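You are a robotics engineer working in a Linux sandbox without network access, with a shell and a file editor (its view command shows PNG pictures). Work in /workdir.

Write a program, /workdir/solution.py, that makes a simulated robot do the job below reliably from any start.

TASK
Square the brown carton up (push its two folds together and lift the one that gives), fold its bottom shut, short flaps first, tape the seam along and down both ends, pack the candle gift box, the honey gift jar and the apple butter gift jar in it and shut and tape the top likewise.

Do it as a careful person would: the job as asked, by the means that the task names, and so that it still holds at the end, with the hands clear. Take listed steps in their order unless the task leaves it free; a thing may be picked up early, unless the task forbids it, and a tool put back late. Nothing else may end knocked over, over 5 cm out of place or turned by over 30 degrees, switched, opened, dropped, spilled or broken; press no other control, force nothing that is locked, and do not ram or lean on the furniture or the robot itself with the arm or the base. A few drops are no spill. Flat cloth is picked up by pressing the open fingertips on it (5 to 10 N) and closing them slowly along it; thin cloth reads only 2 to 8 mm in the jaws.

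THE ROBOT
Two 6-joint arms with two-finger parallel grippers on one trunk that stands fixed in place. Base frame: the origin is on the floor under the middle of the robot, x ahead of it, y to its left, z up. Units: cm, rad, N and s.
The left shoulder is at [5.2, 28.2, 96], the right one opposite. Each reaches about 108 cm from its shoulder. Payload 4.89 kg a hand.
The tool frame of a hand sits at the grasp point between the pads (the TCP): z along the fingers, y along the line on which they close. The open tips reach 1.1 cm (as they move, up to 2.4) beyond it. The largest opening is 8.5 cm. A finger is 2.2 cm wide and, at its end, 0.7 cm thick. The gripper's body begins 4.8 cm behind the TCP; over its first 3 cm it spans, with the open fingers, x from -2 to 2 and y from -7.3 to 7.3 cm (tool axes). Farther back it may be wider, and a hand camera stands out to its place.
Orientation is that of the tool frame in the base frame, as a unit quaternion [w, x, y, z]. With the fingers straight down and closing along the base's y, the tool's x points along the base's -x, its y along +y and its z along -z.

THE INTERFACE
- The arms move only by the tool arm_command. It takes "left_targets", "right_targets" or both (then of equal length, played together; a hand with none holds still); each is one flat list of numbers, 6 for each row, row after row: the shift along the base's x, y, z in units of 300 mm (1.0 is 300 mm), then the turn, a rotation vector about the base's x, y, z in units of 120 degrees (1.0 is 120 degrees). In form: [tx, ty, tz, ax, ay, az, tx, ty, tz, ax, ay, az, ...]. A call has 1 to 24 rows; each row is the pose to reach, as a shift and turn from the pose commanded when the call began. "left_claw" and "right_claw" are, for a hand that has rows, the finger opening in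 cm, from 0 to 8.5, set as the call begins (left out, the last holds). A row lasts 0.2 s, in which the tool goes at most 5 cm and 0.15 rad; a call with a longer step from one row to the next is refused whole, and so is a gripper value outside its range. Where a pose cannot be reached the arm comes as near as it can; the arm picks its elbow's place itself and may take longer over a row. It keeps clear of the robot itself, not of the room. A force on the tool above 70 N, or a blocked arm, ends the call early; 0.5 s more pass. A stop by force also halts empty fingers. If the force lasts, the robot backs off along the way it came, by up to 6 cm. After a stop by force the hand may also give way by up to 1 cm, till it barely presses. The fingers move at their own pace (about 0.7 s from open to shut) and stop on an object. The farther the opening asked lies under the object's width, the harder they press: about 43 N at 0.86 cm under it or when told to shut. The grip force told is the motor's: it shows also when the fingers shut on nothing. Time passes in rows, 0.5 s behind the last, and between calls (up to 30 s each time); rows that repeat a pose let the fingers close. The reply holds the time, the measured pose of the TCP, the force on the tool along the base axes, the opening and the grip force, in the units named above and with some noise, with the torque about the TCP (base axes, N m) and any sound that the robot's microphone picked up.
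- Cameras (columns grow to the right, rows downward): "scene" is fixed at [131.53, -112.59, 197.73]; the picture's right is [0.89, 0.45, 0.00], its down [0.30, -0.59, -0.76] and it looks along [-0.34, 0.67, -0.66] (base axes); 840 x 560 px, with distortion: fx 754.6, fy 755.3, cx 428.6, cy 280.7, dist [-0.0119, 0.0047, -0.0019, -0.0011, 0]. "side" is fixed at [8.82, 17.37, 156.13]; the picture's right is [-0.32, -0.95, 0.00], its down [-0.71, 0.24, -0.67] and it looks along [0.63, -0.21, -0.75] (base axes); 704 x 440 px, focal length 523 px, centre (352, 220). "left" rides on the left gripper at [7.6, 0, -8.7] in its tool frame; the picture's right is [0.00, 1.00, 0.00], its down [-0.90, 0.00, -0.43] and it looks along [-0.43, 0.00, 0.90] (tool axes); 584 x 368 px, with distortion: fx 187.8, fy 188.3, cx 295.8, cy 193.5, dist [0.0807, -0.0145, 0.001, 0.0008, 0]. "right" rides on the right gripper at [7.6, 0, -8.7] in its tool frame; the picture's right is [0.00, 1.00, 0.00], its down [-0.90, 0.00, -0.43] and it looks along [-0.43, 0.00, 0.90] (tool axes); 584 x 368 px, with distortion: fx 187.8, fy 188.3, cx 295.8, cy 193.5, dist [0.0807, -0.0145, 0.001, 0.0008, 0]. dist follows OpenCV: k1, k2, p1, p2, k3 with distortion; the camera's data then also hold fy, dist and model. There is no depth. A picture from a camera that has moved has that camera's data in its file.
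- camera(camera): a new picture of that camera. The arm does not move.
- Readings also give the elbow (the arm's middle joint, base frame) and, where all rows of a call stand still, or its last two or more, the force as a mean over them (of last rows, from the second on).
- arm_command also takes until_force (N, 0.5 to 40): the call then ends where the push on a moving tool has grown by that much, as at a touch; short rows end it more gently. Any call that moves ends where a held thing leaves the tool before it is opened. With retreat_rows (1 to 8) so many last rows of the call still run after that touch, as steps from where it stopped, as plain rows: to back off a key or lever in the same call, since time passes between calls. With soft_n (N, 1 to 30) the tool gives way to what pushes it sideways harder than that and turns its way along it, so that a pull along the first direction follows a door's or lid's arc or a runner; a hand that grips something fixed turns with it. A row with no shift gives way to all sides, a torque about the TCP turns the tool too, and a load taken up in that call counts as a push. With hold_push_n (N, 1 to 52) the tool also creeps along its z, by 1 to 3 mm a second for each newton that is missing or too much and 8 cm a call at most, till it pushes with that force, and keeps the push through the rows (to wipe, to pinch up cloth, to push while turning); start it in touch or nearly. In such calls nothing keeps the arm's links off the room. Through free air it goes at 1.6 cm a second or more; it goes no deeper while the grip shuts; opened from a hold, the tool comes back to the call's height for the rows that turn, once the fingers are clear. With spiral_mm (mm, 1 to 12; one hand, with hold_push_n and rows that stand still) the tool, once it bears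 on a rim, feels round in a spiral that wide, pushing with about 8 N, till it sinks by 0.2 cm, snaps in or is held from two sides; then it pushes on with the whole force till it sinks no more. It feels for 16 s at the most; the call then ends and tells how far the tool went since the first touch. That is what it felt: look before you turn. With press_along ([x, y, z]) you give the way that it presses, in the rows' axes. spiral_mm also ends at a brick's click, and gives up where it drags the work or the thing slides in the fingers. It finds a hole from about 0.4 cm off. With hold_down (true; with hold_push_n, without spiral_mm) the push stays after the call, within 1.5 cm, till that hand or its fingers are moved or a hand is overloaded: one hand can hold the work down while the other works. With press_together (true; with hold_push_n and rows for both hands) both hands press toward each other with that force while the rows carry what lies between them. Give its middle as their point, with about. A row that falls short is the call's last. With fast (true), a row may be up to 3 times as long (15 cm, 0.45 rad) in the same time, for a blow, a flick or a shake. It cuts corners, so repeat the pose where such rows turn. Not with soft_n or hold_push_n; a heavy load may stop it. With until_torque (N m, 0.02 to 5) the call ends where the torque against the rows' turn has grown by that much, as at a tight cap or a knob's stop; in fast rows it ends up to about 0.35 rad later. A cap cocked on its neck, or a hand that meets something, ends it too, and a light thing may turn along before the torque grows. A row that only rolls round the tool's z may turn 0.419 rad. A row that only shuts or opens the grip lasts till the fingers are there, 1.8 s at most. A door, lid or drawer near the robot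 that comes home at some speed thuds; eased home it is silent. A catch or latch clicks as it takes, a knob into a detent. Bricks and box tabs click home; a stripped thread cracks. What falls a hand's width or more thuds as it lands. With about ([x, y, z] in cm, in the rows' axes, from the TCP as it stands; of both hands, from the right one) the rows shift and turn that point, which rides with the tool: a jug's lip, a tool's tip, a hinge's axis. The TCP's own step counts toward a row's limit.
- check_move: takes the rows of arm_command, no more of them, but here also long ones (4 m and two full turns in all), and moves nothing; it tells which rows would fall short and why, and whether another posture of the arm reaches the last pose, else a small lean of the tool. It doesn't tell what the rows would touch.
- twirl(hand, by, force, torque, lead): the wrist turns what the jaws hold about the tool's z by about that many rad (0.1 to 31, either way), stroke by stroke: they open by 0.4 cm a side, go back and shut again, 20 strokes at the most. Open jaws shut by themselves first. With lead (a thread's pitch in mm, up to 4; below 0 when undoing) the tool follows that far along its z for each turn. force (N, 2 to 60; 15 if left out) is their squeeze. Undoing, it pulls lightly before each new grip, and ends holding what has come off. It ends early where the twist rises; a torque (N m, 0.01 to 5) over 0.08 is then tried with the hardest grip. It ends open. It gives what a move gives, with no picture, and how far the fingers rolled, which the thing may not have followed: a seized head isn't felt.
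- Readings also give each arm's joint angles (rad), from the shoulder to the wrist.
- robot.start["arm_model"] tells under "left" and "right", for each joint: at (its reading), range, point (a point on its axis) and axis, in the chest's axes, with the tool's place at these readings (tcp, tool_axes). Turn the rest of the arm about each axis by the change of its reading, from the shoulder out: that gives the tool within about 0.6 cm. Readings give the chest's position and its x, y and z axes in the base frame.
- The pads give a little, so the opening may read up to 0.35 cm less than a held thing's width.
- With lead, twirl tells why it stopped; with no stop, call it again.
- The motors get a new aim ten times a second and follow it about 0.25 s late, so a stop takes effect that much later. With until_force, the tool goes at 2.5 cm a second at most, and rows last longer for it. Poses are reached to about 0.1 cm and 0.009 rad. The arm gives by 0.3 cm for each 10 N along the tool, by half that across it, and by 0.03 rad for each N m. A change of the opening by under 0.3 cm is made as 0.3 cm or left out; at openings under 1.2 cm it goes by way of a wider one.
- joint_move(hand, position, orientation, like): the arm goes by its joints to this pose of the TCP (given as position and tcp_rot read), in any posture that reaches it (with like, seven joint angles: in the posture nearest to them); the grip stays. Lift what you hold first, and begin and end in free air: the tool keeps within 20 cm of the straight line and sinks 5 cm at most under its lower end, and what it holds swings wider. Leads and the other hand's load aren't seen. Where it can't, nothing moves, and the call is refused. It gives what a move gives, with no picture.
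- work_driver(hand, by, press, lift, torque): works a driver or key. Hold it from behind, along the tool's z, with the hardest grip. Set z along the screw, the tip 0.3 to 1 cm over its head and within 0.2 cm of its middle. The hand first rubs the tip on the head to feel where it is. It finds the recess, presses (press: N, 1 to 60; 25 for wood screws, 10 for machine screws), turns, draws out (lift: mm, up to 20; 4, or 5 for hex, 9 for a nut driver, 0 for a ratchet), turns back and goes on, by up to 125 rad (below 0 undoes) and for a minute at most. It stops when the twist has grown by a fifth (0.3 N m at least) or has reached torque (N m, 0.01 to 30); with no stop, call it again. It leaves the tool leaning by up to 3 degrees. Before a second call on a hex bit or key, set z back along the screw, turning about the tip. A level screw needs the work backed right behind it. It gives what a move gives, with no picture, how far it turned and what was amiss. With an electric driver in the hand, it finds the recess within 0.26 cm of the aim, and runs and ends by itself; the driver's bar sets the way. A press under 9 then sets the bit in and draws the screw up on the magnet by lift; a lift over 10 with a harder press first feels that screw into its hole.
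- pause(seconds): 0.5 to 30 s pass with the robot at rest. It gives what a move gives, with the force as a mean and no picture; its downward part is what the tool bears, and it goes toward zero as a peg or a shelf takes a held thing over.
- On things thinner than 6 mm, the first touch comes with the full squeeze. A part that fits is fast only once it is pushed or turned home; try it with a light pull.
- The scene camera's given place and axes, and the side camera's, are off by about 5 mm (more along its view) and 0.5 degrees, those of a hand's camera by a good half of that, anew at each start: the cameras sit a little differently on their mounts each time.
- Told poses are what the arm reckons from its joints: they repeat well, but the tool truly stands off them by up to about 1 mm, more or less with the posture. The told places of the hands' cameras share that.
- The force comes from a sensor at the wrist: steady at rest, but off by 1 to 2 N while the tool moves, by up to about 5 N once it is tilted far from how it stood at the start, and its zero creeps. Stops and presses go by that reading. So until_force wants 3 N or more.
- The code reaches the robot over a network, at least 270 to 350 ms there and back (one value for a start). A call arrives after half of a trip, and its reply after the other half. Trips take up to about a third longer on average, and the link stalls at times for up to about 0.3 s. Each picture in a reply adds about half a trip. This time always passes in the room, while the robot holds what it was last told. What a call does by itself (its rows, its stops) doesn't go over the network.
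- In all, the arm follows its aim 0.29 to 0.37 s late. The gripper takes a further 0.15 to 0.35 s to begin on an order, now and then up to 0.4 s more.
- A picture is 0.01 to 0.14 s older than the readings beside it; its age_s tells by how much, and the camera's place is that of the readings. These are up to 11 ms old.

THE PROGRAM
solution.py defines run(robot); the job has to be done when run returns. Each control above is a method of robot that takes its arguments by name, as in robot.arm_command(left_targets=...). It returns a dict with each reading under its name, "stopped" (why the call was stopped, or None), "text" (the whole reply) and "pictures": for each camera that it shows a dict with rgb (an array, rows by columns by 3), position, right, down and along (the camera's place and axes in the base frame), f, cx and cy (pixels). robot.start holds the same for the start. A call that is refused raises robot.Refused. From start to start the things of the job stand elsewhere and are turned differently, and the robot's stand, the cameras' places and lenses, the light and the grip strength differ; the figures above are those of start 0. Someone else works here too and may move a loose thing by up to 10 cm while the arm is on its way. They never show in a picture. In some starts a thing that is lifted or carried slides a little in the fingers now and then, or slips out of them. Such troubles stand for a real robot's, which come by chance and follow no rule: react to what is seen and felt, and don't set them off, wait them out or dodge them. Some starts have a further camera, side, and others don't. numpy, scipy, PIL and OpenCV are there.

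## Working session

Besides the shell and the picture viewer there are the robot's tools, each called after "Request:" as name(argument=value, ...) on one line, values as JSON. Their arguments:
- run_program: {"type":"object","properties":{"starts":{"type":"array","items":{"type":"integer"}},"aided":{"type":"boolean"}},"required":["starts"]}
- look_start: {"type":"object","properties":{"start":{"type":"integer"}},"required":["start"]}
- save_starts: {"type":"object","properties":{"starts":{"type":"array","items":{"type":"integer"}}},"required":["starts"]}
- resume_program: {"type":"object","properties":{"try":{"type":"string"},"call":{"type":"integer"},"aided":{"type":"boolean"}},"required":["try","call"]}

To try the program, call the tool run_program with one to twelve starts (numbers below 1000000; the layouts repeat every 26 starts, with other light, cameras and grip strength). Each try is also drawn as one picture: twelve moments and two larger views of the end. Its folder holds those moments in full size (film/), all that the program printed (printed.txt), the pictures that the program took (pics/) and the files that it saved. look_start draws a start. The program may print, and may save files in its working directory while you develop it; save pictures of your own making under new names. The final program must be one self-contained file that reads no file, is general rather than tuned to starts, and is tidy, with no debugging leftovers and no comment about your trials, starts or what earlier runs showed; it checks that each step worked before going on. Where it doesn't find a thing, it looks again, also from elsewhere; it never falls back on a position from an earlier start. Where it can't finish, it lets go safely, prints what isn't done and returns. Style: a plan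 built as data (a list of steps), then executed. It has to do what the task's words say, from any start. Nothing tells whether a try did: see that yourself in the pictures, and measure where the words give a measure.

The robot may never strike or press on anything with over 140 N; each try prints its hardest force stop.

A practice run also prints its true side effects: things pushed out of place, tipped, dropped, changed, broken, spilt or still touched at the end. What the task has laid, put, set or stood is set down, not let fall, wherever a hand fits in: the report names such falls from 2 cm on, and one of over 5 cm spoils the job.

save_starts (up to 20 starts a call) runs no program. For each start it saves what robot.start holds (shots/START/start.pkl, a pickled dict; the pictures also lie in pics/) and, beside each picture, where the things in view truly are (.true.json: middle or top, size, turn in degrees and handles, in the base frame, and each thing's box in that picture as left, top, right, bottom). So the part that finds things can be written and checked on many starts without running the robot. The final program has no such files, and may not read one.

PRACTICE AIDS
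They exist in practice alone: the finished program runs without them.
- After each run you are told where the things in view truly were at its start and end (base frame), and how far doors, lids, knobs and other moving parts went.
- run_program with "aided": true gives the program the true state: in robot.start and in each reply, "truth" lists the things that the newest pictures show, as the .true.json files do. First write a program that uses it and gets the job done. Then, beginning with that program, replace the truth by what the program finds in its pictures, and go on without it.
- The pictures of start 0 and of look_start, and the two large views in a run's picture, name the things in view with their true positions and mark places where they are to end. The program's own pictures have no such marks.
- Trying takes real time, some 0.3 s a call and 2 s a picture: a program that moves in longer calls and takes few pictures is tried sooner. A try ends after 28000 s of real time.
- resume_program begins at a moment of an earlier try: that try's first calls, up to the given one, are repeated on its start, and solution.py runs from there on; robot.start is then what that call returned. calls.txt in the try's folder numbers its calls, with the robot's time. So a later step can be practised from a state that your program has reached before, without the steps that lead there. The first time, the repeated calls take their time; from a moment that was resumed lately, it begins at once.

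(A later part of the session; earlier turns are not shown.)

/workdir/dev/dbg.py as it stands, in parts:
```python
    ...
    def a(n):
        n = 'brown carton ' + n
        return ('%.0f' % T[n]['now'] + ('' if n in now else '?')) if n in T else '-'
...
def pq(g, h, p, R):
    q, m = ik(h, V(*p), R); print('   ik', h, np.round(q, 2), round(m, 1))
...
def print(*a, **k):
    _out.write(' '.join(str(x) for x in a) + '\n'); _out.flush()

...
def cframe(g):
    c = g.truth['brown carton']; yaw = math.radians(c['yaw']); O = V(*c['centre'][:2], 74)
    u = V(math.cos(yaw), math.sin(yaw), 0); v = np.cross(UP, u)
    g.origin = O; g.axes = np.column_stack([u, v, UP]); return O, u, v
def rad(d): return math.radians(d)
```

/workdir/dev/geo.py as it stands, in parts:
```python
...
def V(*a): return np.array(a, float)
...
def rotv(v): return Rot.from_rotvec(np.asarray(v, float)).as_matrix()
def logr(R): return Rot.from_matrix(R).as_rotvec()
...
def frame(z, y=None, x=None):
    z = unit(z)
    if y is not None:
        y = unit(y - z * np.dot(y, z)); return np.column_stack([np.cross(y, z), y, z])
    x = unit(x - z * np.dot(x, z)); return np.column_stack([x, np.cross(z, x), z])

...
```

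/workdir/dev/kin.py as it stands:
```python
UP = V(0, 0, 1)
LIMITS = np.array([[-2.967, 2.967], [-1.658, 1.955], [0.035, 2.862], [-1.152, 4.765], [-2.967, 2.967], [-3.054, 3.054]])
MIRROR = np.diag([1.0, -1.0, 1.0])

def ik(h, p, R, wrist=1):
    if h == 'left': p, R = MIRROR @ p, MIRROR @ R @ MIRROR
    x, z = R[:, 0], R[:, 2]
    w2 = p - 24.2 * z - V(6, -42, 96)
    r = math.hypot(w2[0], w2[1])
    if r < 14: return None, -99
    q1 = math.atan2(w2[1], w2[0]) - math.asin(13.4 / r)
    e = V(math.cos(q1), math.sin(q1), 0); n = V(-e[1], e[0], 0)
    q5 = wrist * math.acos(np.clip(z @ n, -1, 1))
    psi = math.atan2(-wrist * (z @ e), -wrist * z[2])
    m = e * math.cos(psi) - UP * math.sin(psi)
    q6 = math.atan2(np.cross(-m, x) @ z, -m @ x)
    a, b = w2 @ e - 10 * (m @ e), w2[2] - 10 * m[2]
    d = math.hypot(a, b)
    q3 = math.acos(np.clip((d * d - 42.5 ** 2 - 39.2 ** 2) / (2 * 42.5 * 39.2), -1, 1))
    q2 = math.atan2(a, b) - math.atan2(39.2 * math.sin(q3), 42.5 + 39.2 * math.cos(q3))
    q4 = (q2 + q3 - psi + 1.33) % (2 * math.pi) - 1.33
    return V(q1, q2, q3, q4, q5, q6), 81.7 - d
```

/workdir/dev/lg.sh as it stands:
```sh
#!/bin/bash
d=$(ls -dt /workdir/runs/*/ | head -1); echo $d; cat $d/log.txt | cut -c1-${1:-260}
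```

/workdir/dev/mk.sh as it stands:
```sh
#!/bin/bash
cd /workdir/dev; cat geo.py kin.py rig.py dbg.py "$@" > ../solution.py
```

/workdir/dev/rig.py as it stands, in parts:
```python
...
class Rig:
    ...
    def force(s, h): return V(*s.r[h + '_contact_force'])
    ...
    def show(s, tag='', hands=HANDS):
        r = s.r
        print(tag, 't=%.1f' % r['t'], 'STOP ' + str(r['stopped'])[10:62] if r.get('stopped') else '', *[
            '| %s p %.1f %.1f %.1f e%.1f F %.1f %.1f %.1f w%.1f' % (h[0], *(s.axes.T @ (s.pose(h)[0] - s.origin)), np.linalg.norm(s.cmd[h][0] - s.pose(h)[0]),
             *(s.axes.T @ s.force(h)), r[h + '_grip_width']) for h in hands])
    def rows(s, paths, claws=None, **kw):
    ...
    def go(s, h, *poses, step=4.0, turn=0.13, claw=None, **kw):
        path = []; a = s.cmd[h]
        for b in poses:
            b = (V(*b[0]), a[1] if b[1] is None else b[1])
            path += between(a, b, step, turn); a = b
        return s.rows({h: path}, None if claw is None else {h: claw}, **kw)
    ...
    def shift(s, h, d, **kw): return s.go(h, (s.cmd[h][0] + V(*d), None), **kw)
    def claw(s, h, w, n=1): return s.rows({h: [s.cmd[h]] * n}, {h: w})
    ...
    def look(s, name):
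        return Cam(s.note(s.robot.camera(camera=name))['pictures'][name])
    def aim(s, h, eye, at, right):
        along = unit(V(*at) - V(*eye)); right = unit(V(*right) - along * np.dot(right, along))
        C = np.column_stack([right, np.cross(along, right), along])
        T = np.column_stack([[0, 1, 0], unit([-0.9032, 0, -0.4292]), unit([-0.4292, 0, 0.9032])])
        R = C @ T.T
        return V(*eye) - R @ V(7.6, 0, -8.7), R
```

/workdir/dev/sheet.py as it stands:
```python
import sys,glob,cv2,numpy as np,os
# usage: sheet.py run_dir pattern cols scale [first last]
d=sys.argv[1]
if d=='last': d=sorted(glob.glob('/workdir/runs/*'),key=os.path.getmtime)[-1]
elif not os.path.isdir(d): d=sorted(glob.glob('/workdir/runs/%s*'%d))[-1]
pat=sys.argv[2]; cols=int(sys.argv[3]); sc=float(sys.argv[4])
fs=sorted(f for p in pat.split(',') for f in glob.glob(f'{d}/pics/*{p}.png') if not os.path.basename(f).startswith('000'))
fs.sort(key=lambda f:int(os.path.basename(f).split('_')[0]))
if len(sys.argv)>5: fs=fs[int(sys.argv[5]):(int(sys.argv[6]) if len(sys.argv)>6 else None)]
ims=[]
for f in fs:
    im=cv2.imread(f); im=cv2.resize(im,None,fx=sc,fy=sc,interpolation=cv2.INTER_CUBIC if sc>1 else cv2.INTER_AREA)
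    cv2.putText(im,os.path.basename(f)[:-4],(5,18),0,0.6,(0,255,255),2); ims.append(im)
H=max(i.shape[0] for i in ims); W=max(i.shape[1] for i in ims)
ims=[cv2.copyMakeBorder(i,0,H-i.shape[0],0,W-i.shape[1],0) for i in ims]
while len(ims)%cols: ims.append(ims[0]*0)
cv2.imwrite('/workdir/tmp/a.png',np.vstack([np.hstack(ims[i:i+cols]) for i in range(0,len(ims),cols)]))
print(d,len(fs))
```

```bash
cd /workdir/dev; cat > gun.py <<'E'
ROLLER = V(23.4, -3.2, 0)
def gun_truth(g):
    t = g.truth['red tape gun']; yaw = rad(t['yaw']); a = V(math.cos(yaw), math.sin(yaw), 0); b = np.cross(UP, a)
    o = V(*t['centre']) - 9.3 * a - 2.1 * b; o[2] = 76.9
    return o, np.column_stack([a, b, UP])
BETA = rad(45)
GRIP = (V(3.5, 0, 0.4), frame(V(math.sin(BETA), 0, -math.cos(BETA)), x=V(1, 0, 1)))
def tool_of_gun(o, G): return o + G @ GRIP[0], G @ GRIP[1]
def gun_pose(roller, t, alpha):
    al = rad(alpha); a = -UP * math.cos(al) - t * math.sin(al); c = np.cross(UP, t)
    G = np.column_stack([a, np.cross(c, a), c])
    return tool_of_gun(roller - G @ ROLLER, G)
def ft(g, h='right'):
    print('     F', np.round(g.axes.T @ g.force(h), 1), 'T', np.round(g.axes.T @ V(*g.r[h + '_ft_torque']), 2), 'w', g.r[h + '_grip_width'], g.r[h + '_grip_force'])
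def take_gun(g):
    o, G = gun_truth(g)
    p, R = tool_of_gun(o, G); pq(g, 'right', p, R)
    g.go('right', (p + UP * 12 - R[:, 2] * 3, R), claw=5.5); g.look('right')
    o, G = gun_truth(g); p, R = tool_of_gun(o, G); print(g.truth['red tape gun'])
    g.go('right', (p - R[:, 2] * 3 + UP * 3, R), (p, R), step=1.5); g.show()
    g.claw('right', 0, 2); g.show(); ft(g); g.look('right')
    g.shift('right', (0, 0, 10), step=1.5); g.show(); ft(g); g.look('right'); print(g.truth['red tape gun'])
E
cat > e4.py <<'E'
def run(robot):
    g = Rig(robot); O, u, v = cframe(g)
    p, R = g.aim('right', (88, -38, 108), (112, -36, 76), (0, -1, 0))
    p, R = g.aim('right', (88, -38, 108), (112, -36, 76), (0, 1, 0))
    g.go('right', (p, R)); g.look('right')
    take_gun(g)
    P = V(98, -36, 74 + 1.25)
    for al in (0, 30, 60): pq(g, 'right', *gun_pose(P, -u, al))
    g.go('right', (g.cmd['right'][0] + V(-10, 0, 15), None), gun_pose(P + UP * 6, -u, 15)); g.show(); ft(g)
    g.look('right'); g.look('scene'); print(g.truth['red tape gun'])
E
./mk.sh gun.py e4.py
```

```text
(no output)
```

Request:
run_program(starts=[18], aided=true)

```text
start 18: the program ran to its end; ended at 24 s after 13 calls; force stops 0; side effects: gift gun is still touched; picture: runs/013_start18/film.png
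truly, at the start (base frame, cm): brown carton middle [72.0, -9.8, 74.2], turned -39.0 degrees; candle gift box middle [52.3, 15.0, 75.6], turned 80.0 degrees; brown carton inside top [68.8, -13.6, 81.8], turned -39.0 degrees; honey gift jar middle [37.5, 8.6, 77.0], turned 74.0 degrees; apple butter gift jar middle [46.7, 2.0, 77.0], turned -151.0 degrees; brown carton left bottom flap middle [63.6, -14.5, 74.8], turned to 0.0 degrees (shut 90.0, open 0.0); brown carton front bottom flap middle [66.0, -17.0, 74.2], turned to 0.0 degrees (shut 90.0, open 0.0); brown carton left top flap middle [75.0, -0.6, 74.8], turned to 0.0 degrees (shut 90.0, open 0.0); brown carton back bottom flap middle [77.6, -26.5, 75.1], turned to 0.0 degrees (shut 90.0, open 0.0); brown carton front top flap middle [77.9, -2.5, 74.2], turned to 0.0 degrees (shut 90.0, open 0.0); brown carton left wall middle [69.3, -7.5, 74.8], turned to 2.0 degrees (shut 90.0, open 0.0); brown carton right bottom flap middle [80.6, -28.5, 74.4], turned to -0.0 degrees (shut 90.0, open 0.0); leaflet middle [102.3, 16.4, 87.3], turned -49.0 degrees
truly, at the end (base frame, cm): brown carton middle [72.0, -9.8, 74.2], turned -39.0 degrees; candle gift box middle [52.3, 15.0, 75.6], turned 80.0 degrees; brown carton inside top [68.8, -13.6, 81.8], turned -39.0 degrees; honey gift jar middle [37.5, 8.6, 77.0], turned 74.0 degrees; apple butter gift jar middle [46.7, 2.0, 77.0], turned -151.0 degrees; red tape gun middle [100.2, -32.7, 101.9], turned 15.0 degrees; brown carton right bottom flap middle [80.6, -28.5, 74.4], turned to -0.0 degrees (shut 90.0, open 0.0); brown carton right wall middle [86.3, -21.5, 74.4], turned to 2.0 degrees (shut 90.0, open 0.0); brown carton back bottom flap middle [77.6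, -26.5, 75.1], turned to 0.0 degrees (shut 90.0, open 0.0); brown carton back wall middle [83.6, -19.3, 75.1], turned to 178.0 degrees (shut 90.0, open 0.0); brown carton back top flap middle [89.5, -12.0, 75.1], turned to 0.0 degrees (shut 90.0, open 0.0); brown carton left top flap middle [75.0, -0.6, 74.8], turned to 0.0 degrees (shut 90.0, open 0.0); brown carton front top flap middle [77.9, -2.5, 74.2], turned to 0.0 degrees (shut 90.0, open 0.0); brown carton left wall middle [69.3, -7.5, 74.8], turned to 2.0 degrees (shut 90.0, open 0.0); leaflet middle [102.3, 16.4, 87.3], turned -49.0 degrees; brown carton front bottom flap middle [66.0, -17.0, 74.2], turned to 0.0 degrees (shut 90.0, open 0.0)
truly, parts that move: brown carton left bottom flap turns from 90 (shut) to 0 (open) degrees: 0 at the start, 0 to 0 on the way, 0 at the end; brown carton front bottom flap turns from 90 (shut) to 0 (open) degrees: 0 at the start, 0 to 0 on the way, 0 at the end; brown carton left top flap turns from 90 (shut) to 0 (open) degrees: 0 at the start, 0 to 0 on the way, 0 at the end; brown carton back bottom flap turns from 90 (shut) to 0 (open) degrees: 0 at the start, 0 to 0 on the way, 0 at the end; brown carton front top flap turns from 90 (shut) to 0 (open) degrees: 0 at the start, 0 to 0 on the way, 0 at the end; brown carton left wall turns from 90 (shut) to 0 (open) degrees: 2 at the start, 2 to 2 on the way, 2 at the end; brown carton right bottom flap turns from 90 (shut) to 0 (open) degrees: -0 at the start, -0 to -0 on the way, -0 at the end; brown carton right wall turns from 90 (shut) to 0 (open) degrees: 2 at the start, 2 to 2 on the way, 2 at the end
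```

```bash
cd /workdir/dev; ./lg.sh; python3 sheet.py last scene,right 3 0.8
```

```text
/workdir/runs/013_start18/
   ik right [-0.22  1.32  0.69  2.53  0.95  2.34] 4.8
{'name': 'red tape gun', 'centre': [107.5, -30.2, 76.9], 'size': [30.7, 12.5, 5.8], 'yaw': 43.0, 'tilt': 0, 'foot_top_z': [74.0, 79.8], 'handles': [[101.8, -37.9, 76.9]]}
 t=12.6  | l p -26.5 20.2 30.7 e0.0 F 0.3 -0.1 -0.5 w8.5 | r p 41.7 0.5 3.3 e0.0 F 1.3 -0.6 0.3 w5.5
 t=14.5  | l p -26.5 20.2 30.7 e0.0 F 0.4 0.2 -0.7 w8.5 | r p 41.7 0.4 3.3 e0.0 F 1.1 -0.3 0.0 w2.2
     F [ 1.1 -0.3  0. ] T [0.61 0.21 0.36] w 2.2 34.9
 t=17.3  | l p -26.5 20.2 30.7 e0.0 F 0.6 -0.1 -0.7 w8.5 | r p 41.7 0.5 13.3 e0.0 F 2.1 -0.6 -4.6 w2.2
     F [ 2.1 -0.6 -4.6] T [-0.18  0.24  0.27] w 2.2 34.5
{'name': 'red tape gun', 'centre': [107.7, -30.4, 86.9], 'size': [30.7, 12.5, 5.8], 'yaw': 43.0, 'tilt': 0, 'foot_top_z': [83.9, 89.9], 'handles': [[102.1, -38.1, 86.9]]}
   ik right [-0.27  1.    0.83  2.21  0.86 -1.02] 7.0
   ik right [-0.16  0.78  1.46  3.07  1.12 -1.07] 20.8
   ik right [-0.03  0.93  1.7   3.83  1.38 -1.26] 27.7
   !! ['right hand out of reach, approached as far as the arm can: row 12 (row 12: joint 6 at its end (1 is at the shoulder); short by 0.3 cm and 0.175 rad)']
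   !! ['right hand out of reach, approached as far as the arm can: row 1 (row 1: joint 6 at its end (1 is at the shoulder); short by 0.2 cm and 0.122 rad)']
 t=22.6  | l p -26.5 20.2 30.7 e0.0 F 0.8 -0.2 -0.5 w8.5 | r p 34.3 -5.8 28.0 e1.6 F 1.4 -0.6 -4.4 w2.2
     F [ 1.4 -0.6 -4.4] T [-0.18  0.35  0.22] w 2.2 34.4
{'name': 'red tape gun', 'centre': [100.2, -32.7, 101.9], 'size': [30.7, 12.5, 5.8], 'yaw': 15.0, 'tilt': 31, 'foot_top_z': [94.5, 109.2], 'handles': [[91.5, -36.5, 102.0]]}
/workdir/runs/013_start18 6
```

View /workdir/tmp/a.png

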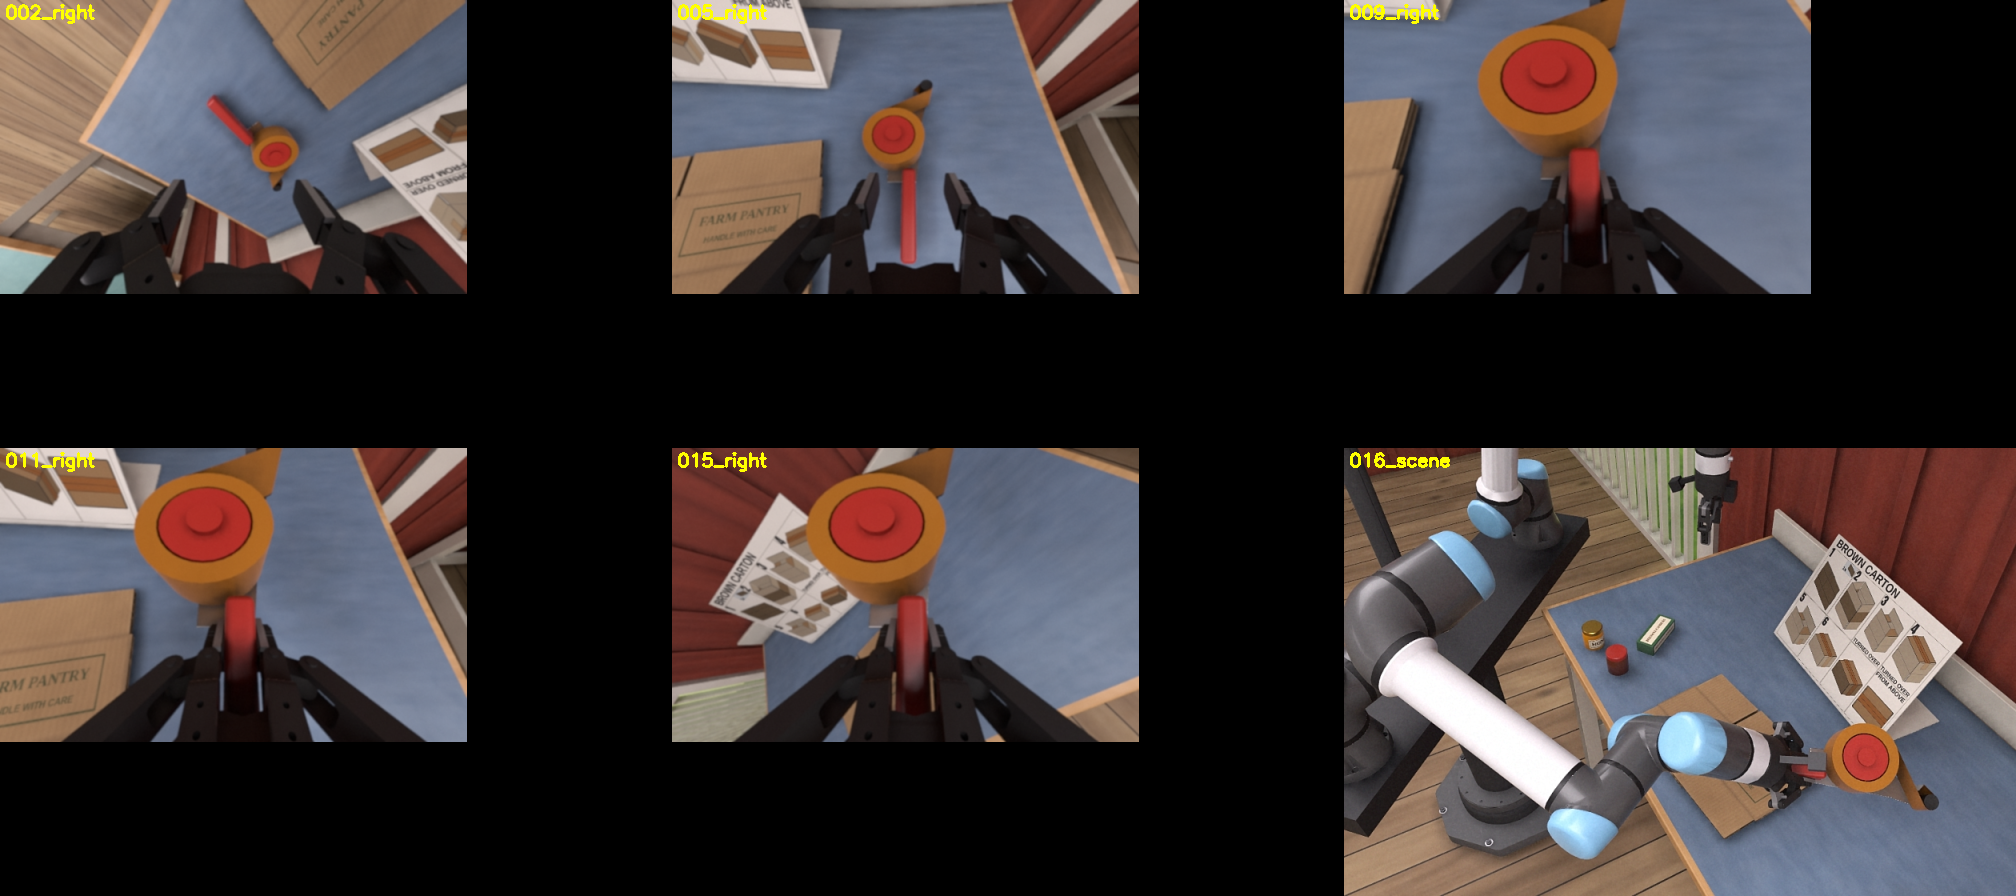

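```bash
cd /workdir/dev; cat >> kin.py <<'E'

def fk(h, q):
    e = V(math.cos(q[0]), math.sin(q[0]), 0); n = V(-e[1], e[0], 0)
    psi = q[1] + q[2] - q[3]; m = e * math.cos(psi) - UP * math.sin(psi)
    s = V(6, -42, 96)
    el = s + 42.5 * (e * math.sin(q[1]) + UP * math.cos(q[1]))
    w1 = el + 39.2 * (e * math.sin(q[1] + q[2]) + UP * math.cos(q[1] + q[2]))
    w2 = w1 + 10 * m + 13.4 * n
    z = n * math.cos(q[4]) - math.sin(q[4]) * (e * math.sin(psi) + UP * math.cos(psi))
    R = frame(z, x=rotv(z * q[5]) @ -m); p = w2 + 24.2 * z
    return (MIRROR @ p, MIRROR @ R @ MIRROR) if h == 'left' else (p, R)

def swing(h, a, b, step=4.0, turn=0.13):
    qa, qb = ik(h, *a)[0], ik(h, *b)[0]
    n = max(1, math.ceil(np.abs(qb - qa).max() / turn))
    while True:
        path = [(a[0] + (b[0] - a[0]) * k / n, fk(h, qa + (qb - qa) * k / n)[1]) for k in range(n + 1)]
        path[0], path[-1] = a, b
        if all(np.linalg.norm(q[0] - p[0]) <= step and np.linalg.norm(logr(q[1] @ p[1].T)) <= turn for p, q in zip(path, path[1:])): return path[1:]
        n += 1
E
cat > e4.py <<'E'
def run(robot):
    g = Rig(robot); O, u, v = cframe(g)
    p, R = g.aim('right', (88, -38, 108), (112, -36, 76), (0, 1, 0))
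    g.go('right', (p, R)); g.look('right')
    take_gun(g)
    P = V(101, -41, 74 + 1.25)
    g.shift('right', (-10, 0, 20))
    g.rows({'right': swing('right', g.cmd['right'], gun_pose(P + UP * 12, -u, 0))}); g.show(); ft(g)
    g.go('right', gun_pose(P + UP * 3, -u, 0)); g.show(); ft(g)
    e = P - u * 8 + v * 20 + UP * 10
    p, R = g.aim('left', V(85, -8, 95), P + UP * 4 - u * 8, -u); pq(g, 'left', p, R)
    p, R = g.aim('left', V(85, -8, 95), P + UP * 4 - u * 8, u); pq(g, 'left', p, R)
    g.look('right'); g.look('scene'); g.look('side'); print(g.truth['red tape gun'])
    g.shift('right', (0, 0, -5), step=0.3, until_force=6); g.show(); ft(g)
    g.shift('right', (0, 0, -0.2)); g.show(); ft(g); g.look('right')
    for k in range(7):
        g.shift('right', -u * 2, step=0.5); g.show(); ft(g)
    g.look('right'); g.look('scene'); g.look('side')
    print([t for t in g.truth.values() if 'tape' in t['name']])
E
./mk.sh gun.py e4.py
```

```text
(no output)
```

Request:
run_program(starts=[18], aided=true)

```text
start 18: the program ran to its end; ended at 50 s after 29 calls; force stops 0; side effects: gift gun is still touched; picture: runs/014_start18/film.png
truly, at the start (base frame, cm): brown carton middle [72.0, -9.8, 74.2], turned -39.0 degrees; candle gift box middle [52.3, 15.0, 75.6], turned 80.0 degrees; brown carton inside top [68.8, -13.6, 81.8], turned -39.0 degrees; honey gift jar middle [37.5, 8.6, 77.0], turned 74.0 degrees; apple butter gift jar middle [46.7, 2.0, 77.0], turned -151.0 degrees; brown carton left bottom flap middle [63.6, -14.5, 74.8], turned to 0.0 degrees (shut 90.0, open 0.0); brown carton front bottom flap middle [66.0, -17.0, 74.2], turned to 0.0 degrees (shut 90.0, open 0.0); brown carton left top flap middle [75.0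, -0.6, 74.8], turned to 0.0 degrees (shut 90.0, open 0.0); brown carton back bottom flap middle [77.6, -26.5, 75.1], turned to 0.0 degrees (shut 90.0, open 0.0); brown carton front top flap middle [77.9, -2.5, 74.2], turned to 0.0 degrees (shut 90.0, open 0.0); brown carton left wall middle [69.3, -7.5, 74.8], turned to 2.0 degrees (shut 90.0, open 0.0); brown carton right bottom flap middle [80.6, -28.5, 74.4], turned to -0.0 degrees (shut 90.0, open 0.0); leaflet middle [102.3, 16.4, 87.3], turned -49.0 degrees
truly, at the end (base frame, cm): brown carton middle [72.0, -9.8, 74.2], turned -39.0 degrees; candle gift box middle [52.3, 15.0, 75.6], turned 80.0 degrees; brown carton inside top [68.8, -13.6, 81.8], turned -39.0 degrees; honey gift jar middle [37.5, 8.6, 77.0], turned 74.0 degrees; apple butter gift jar middle [46.7, 2.0, 77.0], turned -151.0 degrees; red tape gun middle [94.1, -35.0, 89.4], turned 56.0 degrees; brown carton right bottom flap middle [80.6, -28.5, 74.4], turned to -0.0 degrees (shut 90.0, open 0.0); brown carton right wall middle [86.3, -21.5, 74.4], turned to 2.0 degrees (shut 90.0, open 0.0); brown carton back bottom flap middle [77.6, -26.5, 75.1], turned to 0.0 degrees (shut 90.0, open 0.0); brown carton back wall middle [83.6, -19.3, 75.1], turned to 178.0 degrees (shut 90.0, open 0.0); brown carton right top flap middle [92.0, -14.6, 74.4], turned to -0.0 degrees (shut 90.0, open 0.0); brown carton back top flap middle [89.5, -12.0, 75.1], turned to 0.0 degrees (shut 90.0, open 0.0); brown carton front bottom flap middle [66.0, -17.0, 74.2], turned to 0.0 degrees (shut 90.0, open 0.0); brown carton left top flap middle [75.0, -0.6, 74.8], turned to 0.0 degrees (shut 90.0, open 0.0); brown carton left bottom flap middle [63.6, -14.5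, 74.8], turned to 0.0 degrees (shut 90.0, open 0.0); brown carton front top flap middle [77.9, -2.5, 74.2], turned to 0.0 degrees (shut 90.0, open 0.0)
truly, parts that move: brown carton left bottom flap turns from 90 (shut) to 0 (open) degrees: 0 at the start, 0 to 0 on the way, 0 at the end; brown carton front bottom flap turns from 90 (shut) to 0 (open) degrees: 0 at the start, 0 to 0 on the way, 0 at the end; brown carton left top flap turns from 90 (shut) to 0 (open) degrees: 0 at the start, 0 to 0 on the way, 0 at the end; brown carton back bottom flap turns from 90 (shut) to 0 (open) degrees: 0 at the start, 0 to 0 on the way, 0 at the end; brown carton front top flap turns from 90 (shut) to 0 (open) degrees: 0 at the start, 0 to 0 on the way, 0 at the end; brown carton left wall turns from 90 (shut) to 0 (open) degrees: 2 at the start, 2 to 2 on the way, 2 at the end; brown carton right bottom flap turns from 90 (shut) to 0 (open) degrees: -0 at the start, -0 to -0 on the way, -0 at the end; brown carton right wall turns from 90 (shut) to 0 (open) degrees: 2 at the start, 2 to 2 on the way, 2 at the end
```

```bash
cd /workdir/dev; ./lg.sh | sed 's/| l p[^|]*//'; python3 sheet.py last scene,right,side 3 0.8 5
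```

```text
/workdir/runs/014_start18/
   ik right [-0.22  1.32  0.69  2.53  0.95  2.34] 4.8
{'name': 'red tape gun', 'centre': [107.5, -30.2, 76.9], 'size': [30.7, 12.5, 5.8], 'yaw': 43.0, 'tilt': 0, 'foot_top_z': [74.0, 79.8], 'handles': [[101.8, -37.9, 76.9]]}
 t=12.4  | r p 41.7 0.5 3.4 e0.1 F 1.7 -1.0 0.3 w5.5
 t=14.5  | r p 41.7 0.5 3.3 e0.1 F 0.5 -1.0 0.3 w2.2
     F [ 0.5 -1.   0.3] T [0.18 0.05 0.33] w 2.2 34.9
 t=17.3  | r p 41.7 0.5 13.3 e0.0 F 1.9 -0.6 -4.8 w2.2
     F [ 1.9 -0.6 -4.8] T [-0.15  0.22  0.24] w 2.2 34.5
{'name': 'red tape gun', 'centre': [107.7, -30.4, 86.8], 'size': [30.7, 12.5, 5.8], 'yaw': 44.0, 'tilt': 0, 'foot_top_z': [83.9, 89.8], 'handles': [[102.1, -38.1, 86.8]]}
 t=27.6  | r p 45.3 -6.4 33.2 e0.1 F 1.2 -0.6 -4.3 w2.2
     F [ 1.2 -0.6 -4.3] T [0.1 0.3 0.2] w 2.2 34.6
 t=29.2  | r p 45.4 -6.4 24.1 e0.1 F 2.2 -0.8 -3.7 w2.2
     F [ 2.2 -0.8 -3.7] T [0.05 0.38 0.27] w 2.2 35.2
   ik left [0.24 1.74 0.   2.93 0.33 2.21] -3.3
   ik left [ 0.45  1.14  0.7   2.56  1.3  -1.19] 5.0
{'name': 'red tape gun', 'centre': [105.1, -43.8, 92.0], 'size': [30.7, 12.5, 5.8], 'yaw': 49.0, 'tilt': 93, 'foot_top_z': [76.5, 107.5], 'handles': [[103.4, -43.0, 101.3]]}
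 t=34.0 STOP  row 12 (right hand): the force on the tool changed  | r p 45.4 -6.4 21.5 e0.0 F 1.7 -0.4 -1.9 w2.2
     F [ 1.7 -0.4 -1.9] T [0.04 0.44 0.28] w 2.2 34.9
 t=35.1  | r p 45.4 -6.4 21.5 e0.2 F 2.3 -0.2 1.3 w2.2
     F [ 2.3 -0.2  1.3] T [0.11 0.41 0.25] w 2.2 34.6
 t=37.4  | r p 43.3 -6.4 21.5 e0.2 F 2.8 -0.2 2.7 w2.2
     F [ 2.8 -0.2  2.7] T [0.07 0.48 0.27] w 2.2 35.0
 t=39.3  | r p 41.3 -6.4 21.5 e0.2 F 3.1 -0.2 3.7 w2.2
     F [ 3.1 -0.2  3.7] T [-0.01  0.47  0.29] w 2.2 35.5
 t=41.1  | r p 39.4 -6.5 21.5 e0.2 F 3.1 -0.5 3.4 w2.2
     F [ 3.1 -0.5  3.4] T [0.12 0.47 0.29] w 2.2 34.8
 t=42.8  | r p 37.4 -6.4 21.5 e0.2 F 3.0 -0.7 3.7 w2.2
     F [ 3.  -0.7  3.7] T [0.04 0.44 0.27] w 2.2 34.8
 t=44.6  | r p 35.3 -6.4 21.5 e0.2 F 2.8 -0.0 3.4 w2.2
     F [ 2.8 -0.   3.4] T [0.07 0.43 0.27] w 2.2 34.9
 t=46.4  | r p 33.4 -6.5 21.5 e0.2 F 2.7 -0.3 3.5 w2.2
     F [ 2.7 -0.3  3.5] T [0.01 0.43 0.26] w 2.2 34.2
 t=48.2  | r p 31.4 -6.4 21.5 e0.2 F 2.7 -0.8 3.0 w2.2
     F [ 2.7 -0.8  3. ] T [0.08 0.43 0.25] w 2.2 34.2
[{'name': 'red tape gun', 'centre': [94.1, -35.0, 89.4], 'size': [30.7, 12.5, 5.8], 'yaw': 56.0, 'tilt': 92, 'foot_top_z': [73.9, 104.9], 'handles': [[92.5, -34.2, 98.7]]}]
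/workdir/runs/014_start18 6
```

View /workdir/tmp/a.png

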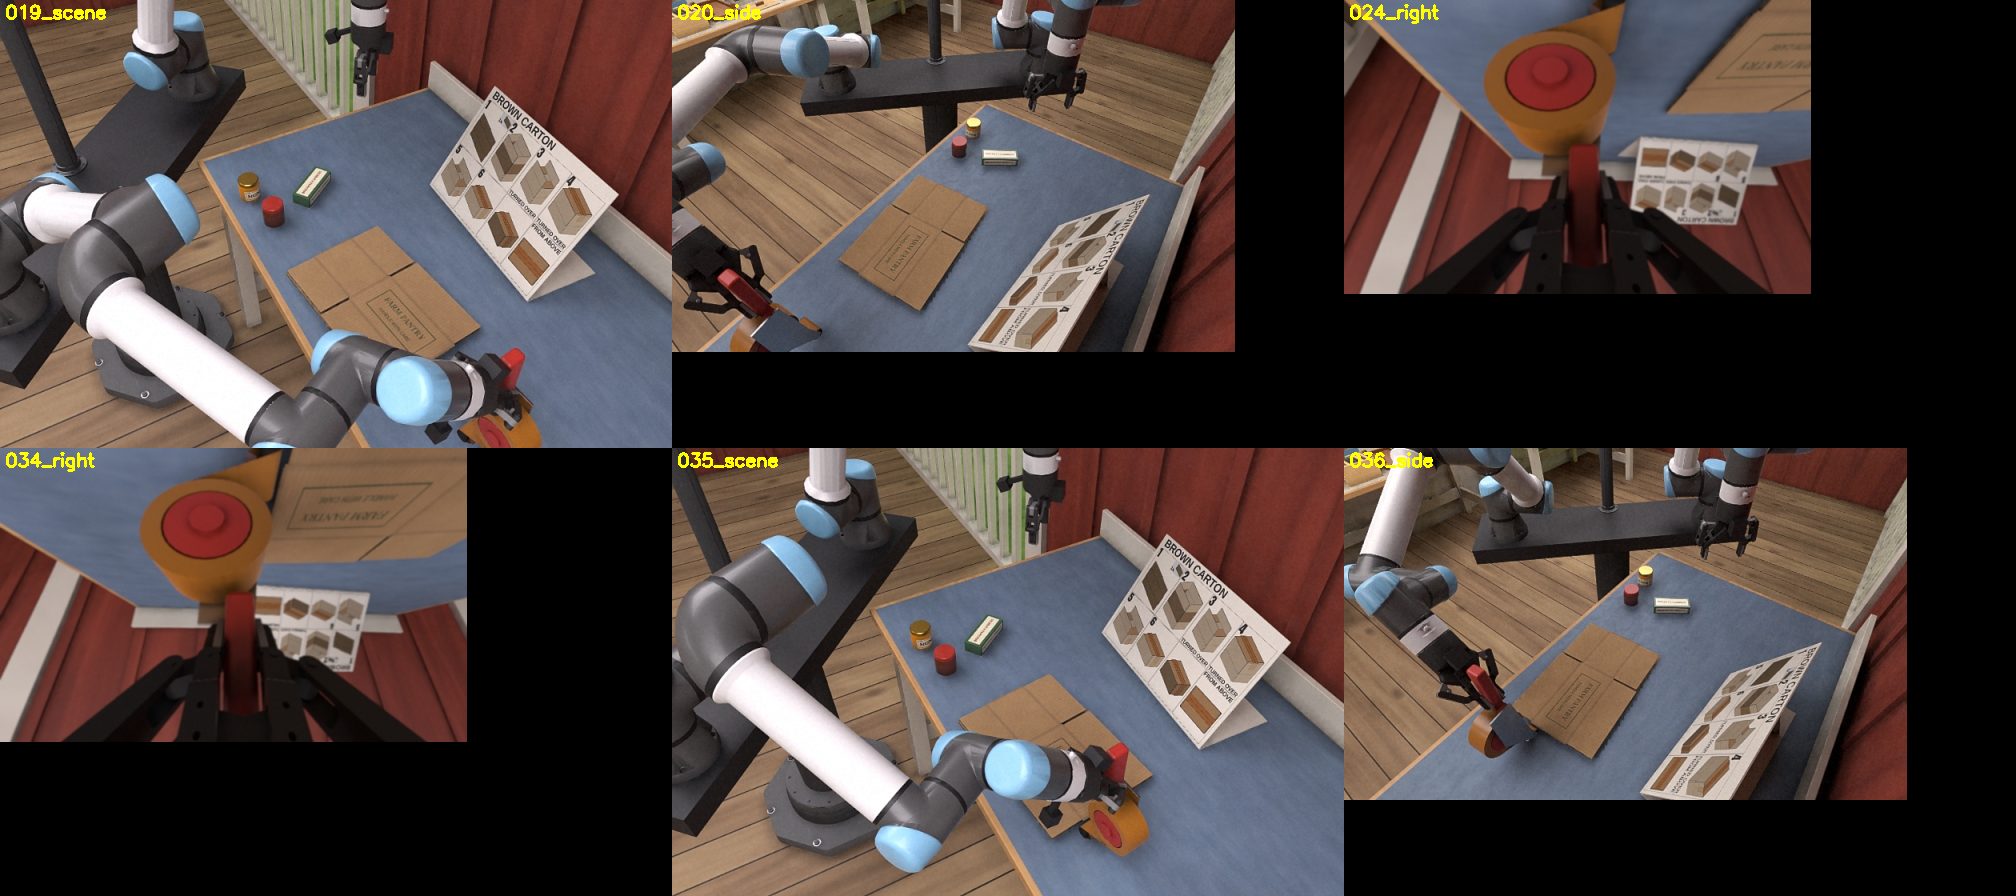

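```bash
cd /workdir/dev; sed -n 8,18p ../runs/014_start18/calls.txt | tr '\n' ';'; cat >> dbg.py <<'E'
def setframe(g, x, y, yaw):
    yaw = rad(yaw); O = V(x, y, 74); u = V(math.cos(yaw), math.sin(yaw), 0); v = np.cross(UP, u)
    g.origin = O; g.axes = np.column_stack([u, v, UP]); return O, u, v
E
cat > e5.py <<'E'
def run(robot):
    g = Rig(robot); O, u, v = setframe(g, 72, -9.8, -39)
    R0 = frame(-UP, x=-u)
    g.go('left', (O - u * 7 + UP * 10, R0), (O - u * 7 + UP * 4, R0), claw=8.5)
    g.shift('left', (0, 0, -3), step=0.3, until_force=6); g.shift('left', (0, 0, -0.5)); g.show()
    P = O + u * 23 + UP * 2.4
    g.go('right', gun_pose(P + UP * 8, -u, 0), gun_pose(P + UP * 1.5, -u, 0)); g.show(); ft(g); g.look('left')
    g.shift('right', (0, 0, -3), step=0.3, until_force=6); g.show(); ft(g)
    g.shift('right', (0, 0, -0.3)); g.show(); ft(g); g.look('left')
    for k in range(5):
        g.shift('right', -u * 2, step=0.5); g.show(); ft(g)
    g.look('right'); g.look('left'); g.look('scene'); g.look('side')
    print([t for t in g.truth.values() if 'tape' in t['name']])
E
./mk.sh gun.py e5.py
```

```text
8 17.3 s arm_command;9 17.6 s camera;10 20.1 s arm_command;11 26.0 s arm_command;12 27.6 s arm_command;13 29.2 s arm_command;14 29.5 s camera;15 30.0 s camera;16 30.6 s camera;17 34.0 s arm_command;18 35.1 s arm_command;
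```

Request:
resume_program(try="014_start18", call=12, aided=true)

```text
start 18: the program ran to its end; ended at 52 s after 17 calls; force stops 0; side effects: gift carton left is still touched; gift gun is still touched; picture: runs/015_start18/film.png
truly, at the start (base frame, cm): brown carton middle [72.0, -9.8, 74.2], turned -39.0 degrees; candle gift box middle [52.3, 15.0, 75.6], turned 80.0 degrees; brown carton inside top [68.8, -13.6, 81.8], turned -39.0 degrees; honey gift jar middle [37.5, 8.6, 77.0], turned 74.0 degrees; apple butter gift jar middle [46.7, 2.0, 77.0], turned -151.0 degrees; brown carton left bottom flap middle [63.6, -14.5, 74.8], turned to 0.0 degrees (shut 90.0, open 0.0); brown carton front bottom flap middle [66.0, -17.0, 74.2], turned to 0.0 degrees (shut 90.0, open 0.0); brown carton left top flap middle [75.0, -0.6, 74.8], turned to 0.0 degrees (shut 90.0, open 0.0); brown carton back bottom flap middle [77.6, -26.5, 75.1], turned to 0.0 degrees (shut 90.0, open 0.0); brown carton front top flap middle [77.9, -2.5, 74.2], turned to 0.0 degrees (shut 90.0, open 0.0); brown carton left wall middle [69.3, -7.5, 74.8], turned to 2.0 degrees (shut 90.0, open 0.0); brown carton right bottom flap middle [80.6, -28.5, 74.4], turned to -0.0 degrees (shut 90.0, open 0.0); leaflet middle [102.3, 16.4, 87.3], turned -49.0 degrees
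truly, at the end (base frame, cm): brown carton middle [72.0, -9.8, 74.2], turned -39.0 degrees; candle gift box middle [52.3, 15.0, 75.6], turned 80.0 degrees; brown carton inside top [68.8, -13.6, 81.8], turned -39.0 degrees; honey gift jar middle [37.5, 8.6, 77.0], turned 74.0 degrees; apple butter gift jar middle [46.7, 2.0, 77.0], turned -151.0 degrees; brown carton left wall middle [69.3, -7.6, 74.8], turned to 2.0 degrees (shut 90.0, open 0.0); red tape gun middle [86.2, -20.9, 90.7], turned 50.0 degrees; brown carton left bottom flap middle [63.6, -14.5, 74.8], turned to 0.0 degrees (shut 90.0, open 0.0); brown carton left top flap middle [75.0, -0.6, 74.8], turned to 0.0 degrees (shut 90.0, open 0.0); brown carton front bottom flap middle [66.0, -17.1, 74.2], turned to 0.0 degrees (shut 90.0, open 0.0); brown carton front top flap middle [77.9, -2.5, 74.2], turned to 0.0 degrees (shut 90.0, open 0.0); brown carton back wall middle [83.6, -19.3, 75.1], turned to 178.0 degrees (shut 90.0, open 0.0); brown carton right wall middle [86.3, -21.5, 74.4], turned to 2.0 degrees (shut 90.0, open 0.0); brown carton back bottom flap middle [77.6, -26.6, 75.1], turned to 0.0 degrees (shut 90.0, open 0.0); brown carton back top flap middle [89.5, -12.0, 75.1], turned to 0.0 degrees (shut 90.0, open 0.0); brown carton right bottom flap middle [80.6, -28.5, 74.4], turned to -0.0 degrees (shut 90.0, open 0.0)
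truly, parts that move: brown carton left bottom flap turns from 90 (shut) to 0 (open) degrees: 0 at the start, 0 to 0 on the way, 0 at the end; brown carton front bottom flap turns from 90 (shut) to 0 (open) degrees: 0 at the start, 0 to 0 on the way, 0 at the end; brown carton left top flap turns from 90 (shut) to 0 (open) degrees: 0 at the start, 0 to 0 on the way, 0 at the end; brown carton back bottom flap turns from 90 (shut) to 0 (open) degrees: 0 at the start, 0 to 0 on the way, 0 at the end; brown carton front top flap turns from 90 (shut) to 0 (open) degrees: 0 at the start, 0 to 0 on the way, 0 at the end; brown carton left wall turns from 90 (shut) to 0 (open) degrees: 2 at the start, 2 to 2 on the way, 2 at the end; brown carton right bottom flap turns from 90 (shut) to 0 (open) degrees: -0 at the start, -0 to -0 on the way, -0 at the end; brown carton right wall turns from 90 (shut) to 0 (open) degrees: 2 at the start, 2 to 2 on the way, 2 at the end
```

```bash
cd /workdir/dev; ./lg.sh ; python3 sheet.py last left,scene,right,side 3 0.8
```

```text
/workdir/runs/015_start18/
 t=34.8  | l p -7.0 -0.1 1.9 e0.5 F -3.5 0.2 10.3 w8.6 | r p 45.3 -6.4 33.2 e0.1 F 1.4 -0.5 -4.1 w2.2
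 t=37.4  | l p -6.9 -0.1 1.9 e0.5 F -3.6 -0.1 10.6 w8.6 | r p 26.2 -0.4 23.8 e0.1 F 2.0 -0.1 -3.5 w2.2
     F [ 2.  -0.1 -3.5] T [-0.04  0.35  0.26] w 2.2 34.7
 t=40.0 STOP  row 6 (right hand): the force on the tool changed b | l p -6.9 -0.0 2.0 e0.5 F 0.0 0.8 1.3 w8.5 | r p 26.2 -0.3 22.8 e0.0 F 1.8 -0.8 -2.6 w2.2
     F [ 1.8 -0.8 -2.6] T [0.08 0.36 0.25] w 2.2 34.5
 t=41.1  | l p -6.9 -0.0 2.1 e0.6 F -0.5 -0.4 4.0 w8.5 | r p 26.2 -0.4 22.7 e0.2 F 2.4 -0.8 1.7 w2.2
     F [ 2.4 -0.8  1.7] T [0.09 0.41 0.26] w 2.2 34.7
 t=43.3  | l p -6.9 -0.0 2.1 e0.7 F -0.3 -0.3 4.0 w8.5 | r p 24.3 -0.5 22.7 e0.2 F 2.8 -0.0 2.7 w2.2
     F [ 2.8 -0.   2.7] T [0.13 0.39 0.26] w 2.2 34.7
 t=45.1  | l p -6.9 -0.0 2.1 e0.6 F -0.4 -0.2 3.3 w8.5 | r p 22.2 -0.4 22.8 e0.2 F 3.0 -0.5 3.2 w2.2
     F [ 3.  -0.5  3.2] T [0.09 0.45 0.29] w 2.2 34.9
 t=46.9  | l p -6.9 -0.0 2.1 e0.6 F -0.1 -0.2 3.0 w8.5 | r p 20.2 -0.5 22.8 e0.3 F 3.4 0.1 5.1 w2.2
     F [3.4 0.1 5.1] T [0.08 0.45 0.31] w 2.2 34.8
 t=48.6  | l p -6.9 -0.1 2.0 e0.5 F 0.5 -0.3 1.9 w8.5 | r p 18.2 -0.4 22.8 e0.3 F 3.2 -0.6 5.5 w2.2
     F [ 3.2 -0.6  5.5] T [0.03 0.47 0.28] w 2.2 34.9
 t=50.5  | l p -6.9 -0.1 2.0 e0.5 F 0.3 -0.2 1.0 w8.5 | r p 16.3 -0.4 22.8 e0.3 F 3.0 -0.4 4.9 w2.2
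     F [ 3.  -0.4  4.9] T [0.11 0.42 0.26] w 2.2 35.1
[{'name': 'red tape gun', 'centre': [86.2, -20.9, 90.7], 'size': [30.7, 12.5, 5.8], 'yaw': 50.0, 'tilt': 93, 'foot_top_z': [75.2, 106.2], 'handles': [[84.5, -20.1, 100.0]]}]
/workdir/runs/015_start18 6
```

View /workdir/tmp/a.png

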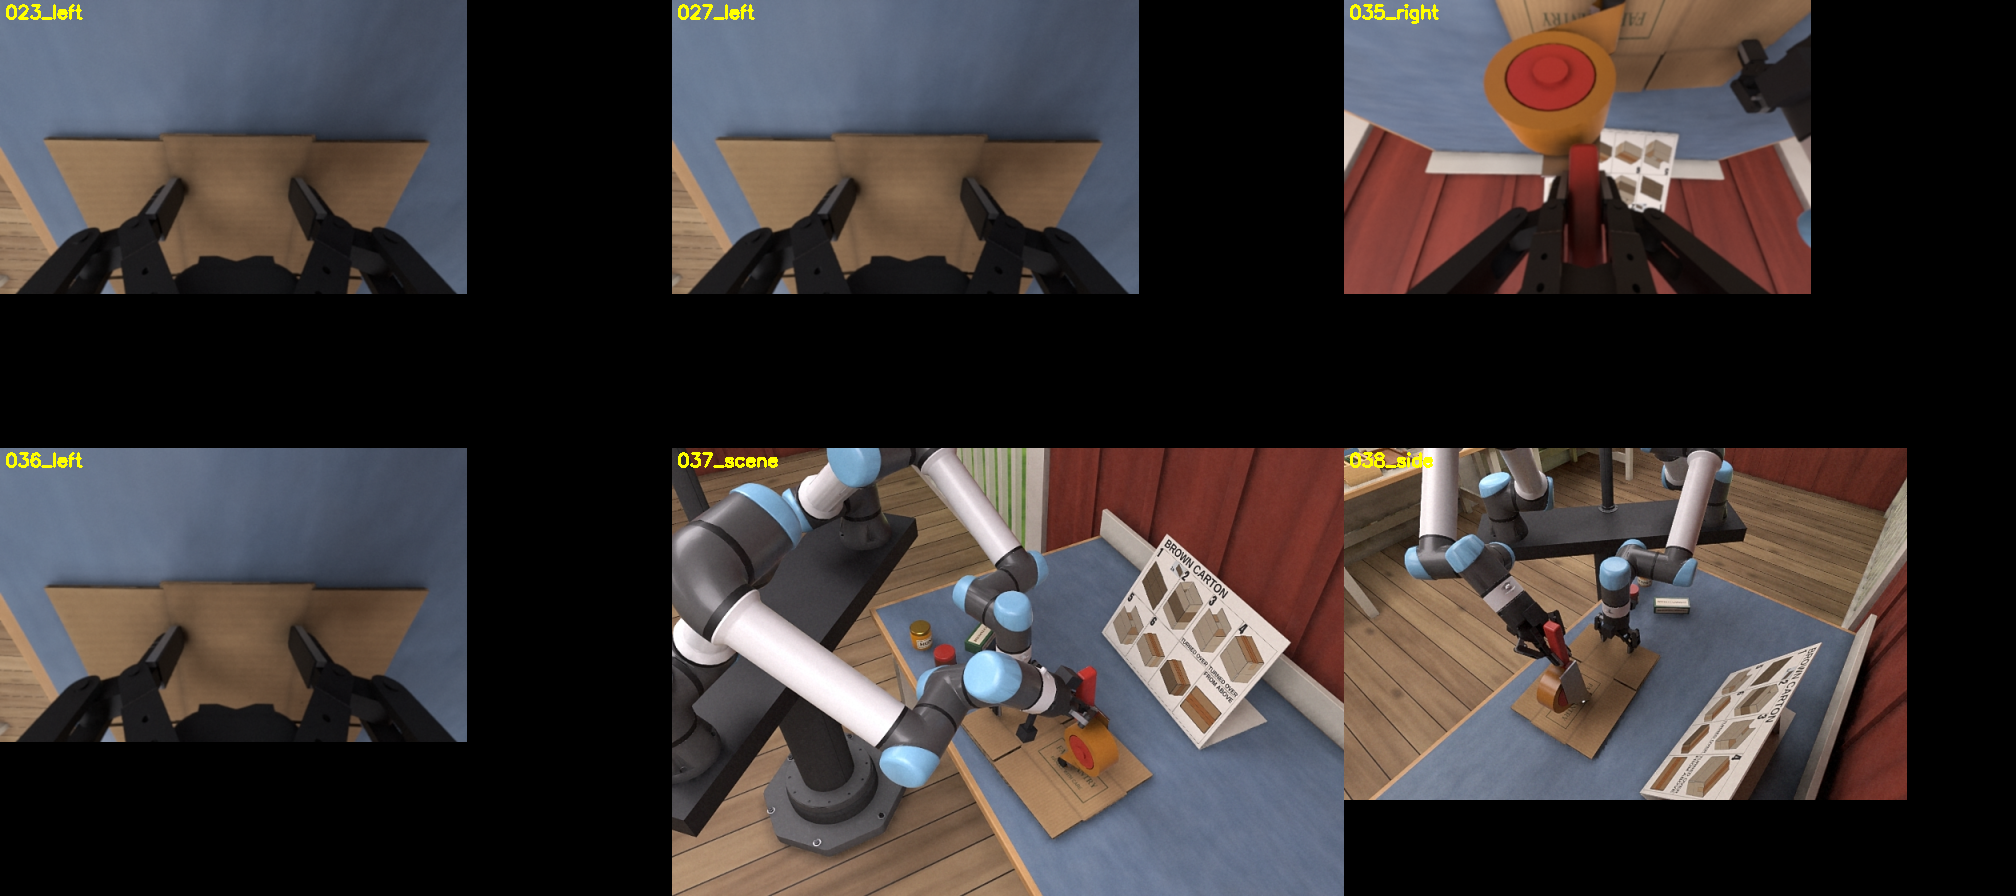

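```bash
cd /workdir/dev; cat > e5.py <<'E'
def run(robot):
    g = Rig(robot); O, u, v = setframe(g, 72, -9.8, -39)
    P = O + u * 5 + UP * 16
    g.go('right', gun_pose(P + UP * 0, -u, 0))
    for eye, right in ((P + v * 13 + UP * 3, u), (P + v * 9 - u * 10 + UP * 0, u), (P - u * 14 + UP * 2, v), (P - u * 11 - v * 9 + UP * 1, v)):
        for sg in (1, -1):
            p, R = g.aim('left', eye, P + UP * 3, sg * np.cross(P - eye, UP)); pq(g, 'left', p, R); print(np.round(g.axes.T @ (p - P), 1))
    for al in (0, -40):
      g.go('right', gun_pose(P, -u, al))
      for eye in (P - u * 16 + UP * 2, P + v * 11 - u * 12 + UP * 2):
        p, R = g.aim('left', eye, P + UP * 3, np.cross(P - eye, UP))
        g.rows({'left': swing('left', g.cmd['left'], (p + UP * 0, R))}); g.show(); g.look('left')
E
./mk.sh gun.py e5.py; python3 - <<'E'
import cv2,glob
ims=[cv2.imread(f) for f in ['/workdir/runs/013_start18/pics/005_right.png','/workdir/runs/013_start18/pics/002_right.png','/workdir/runs/015_start18/pics/038_side.png','/workdir/runs/014_start18/pics/036_side.png']]
import numpy as np
cs=[ims[0][80:240,210:370],ims[1][110:270,250:410],ims[2][210:370,210:370],ims[3][260:420,110:270]]
cv2.imwrite('/workdir/tmp/a.png',np.hstack([cv2.resize(c,None,fx=3,fy=3,interpolation=cv2.INTER_CUBIC) for c in cs]))
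E
```

```text
(no output)
```

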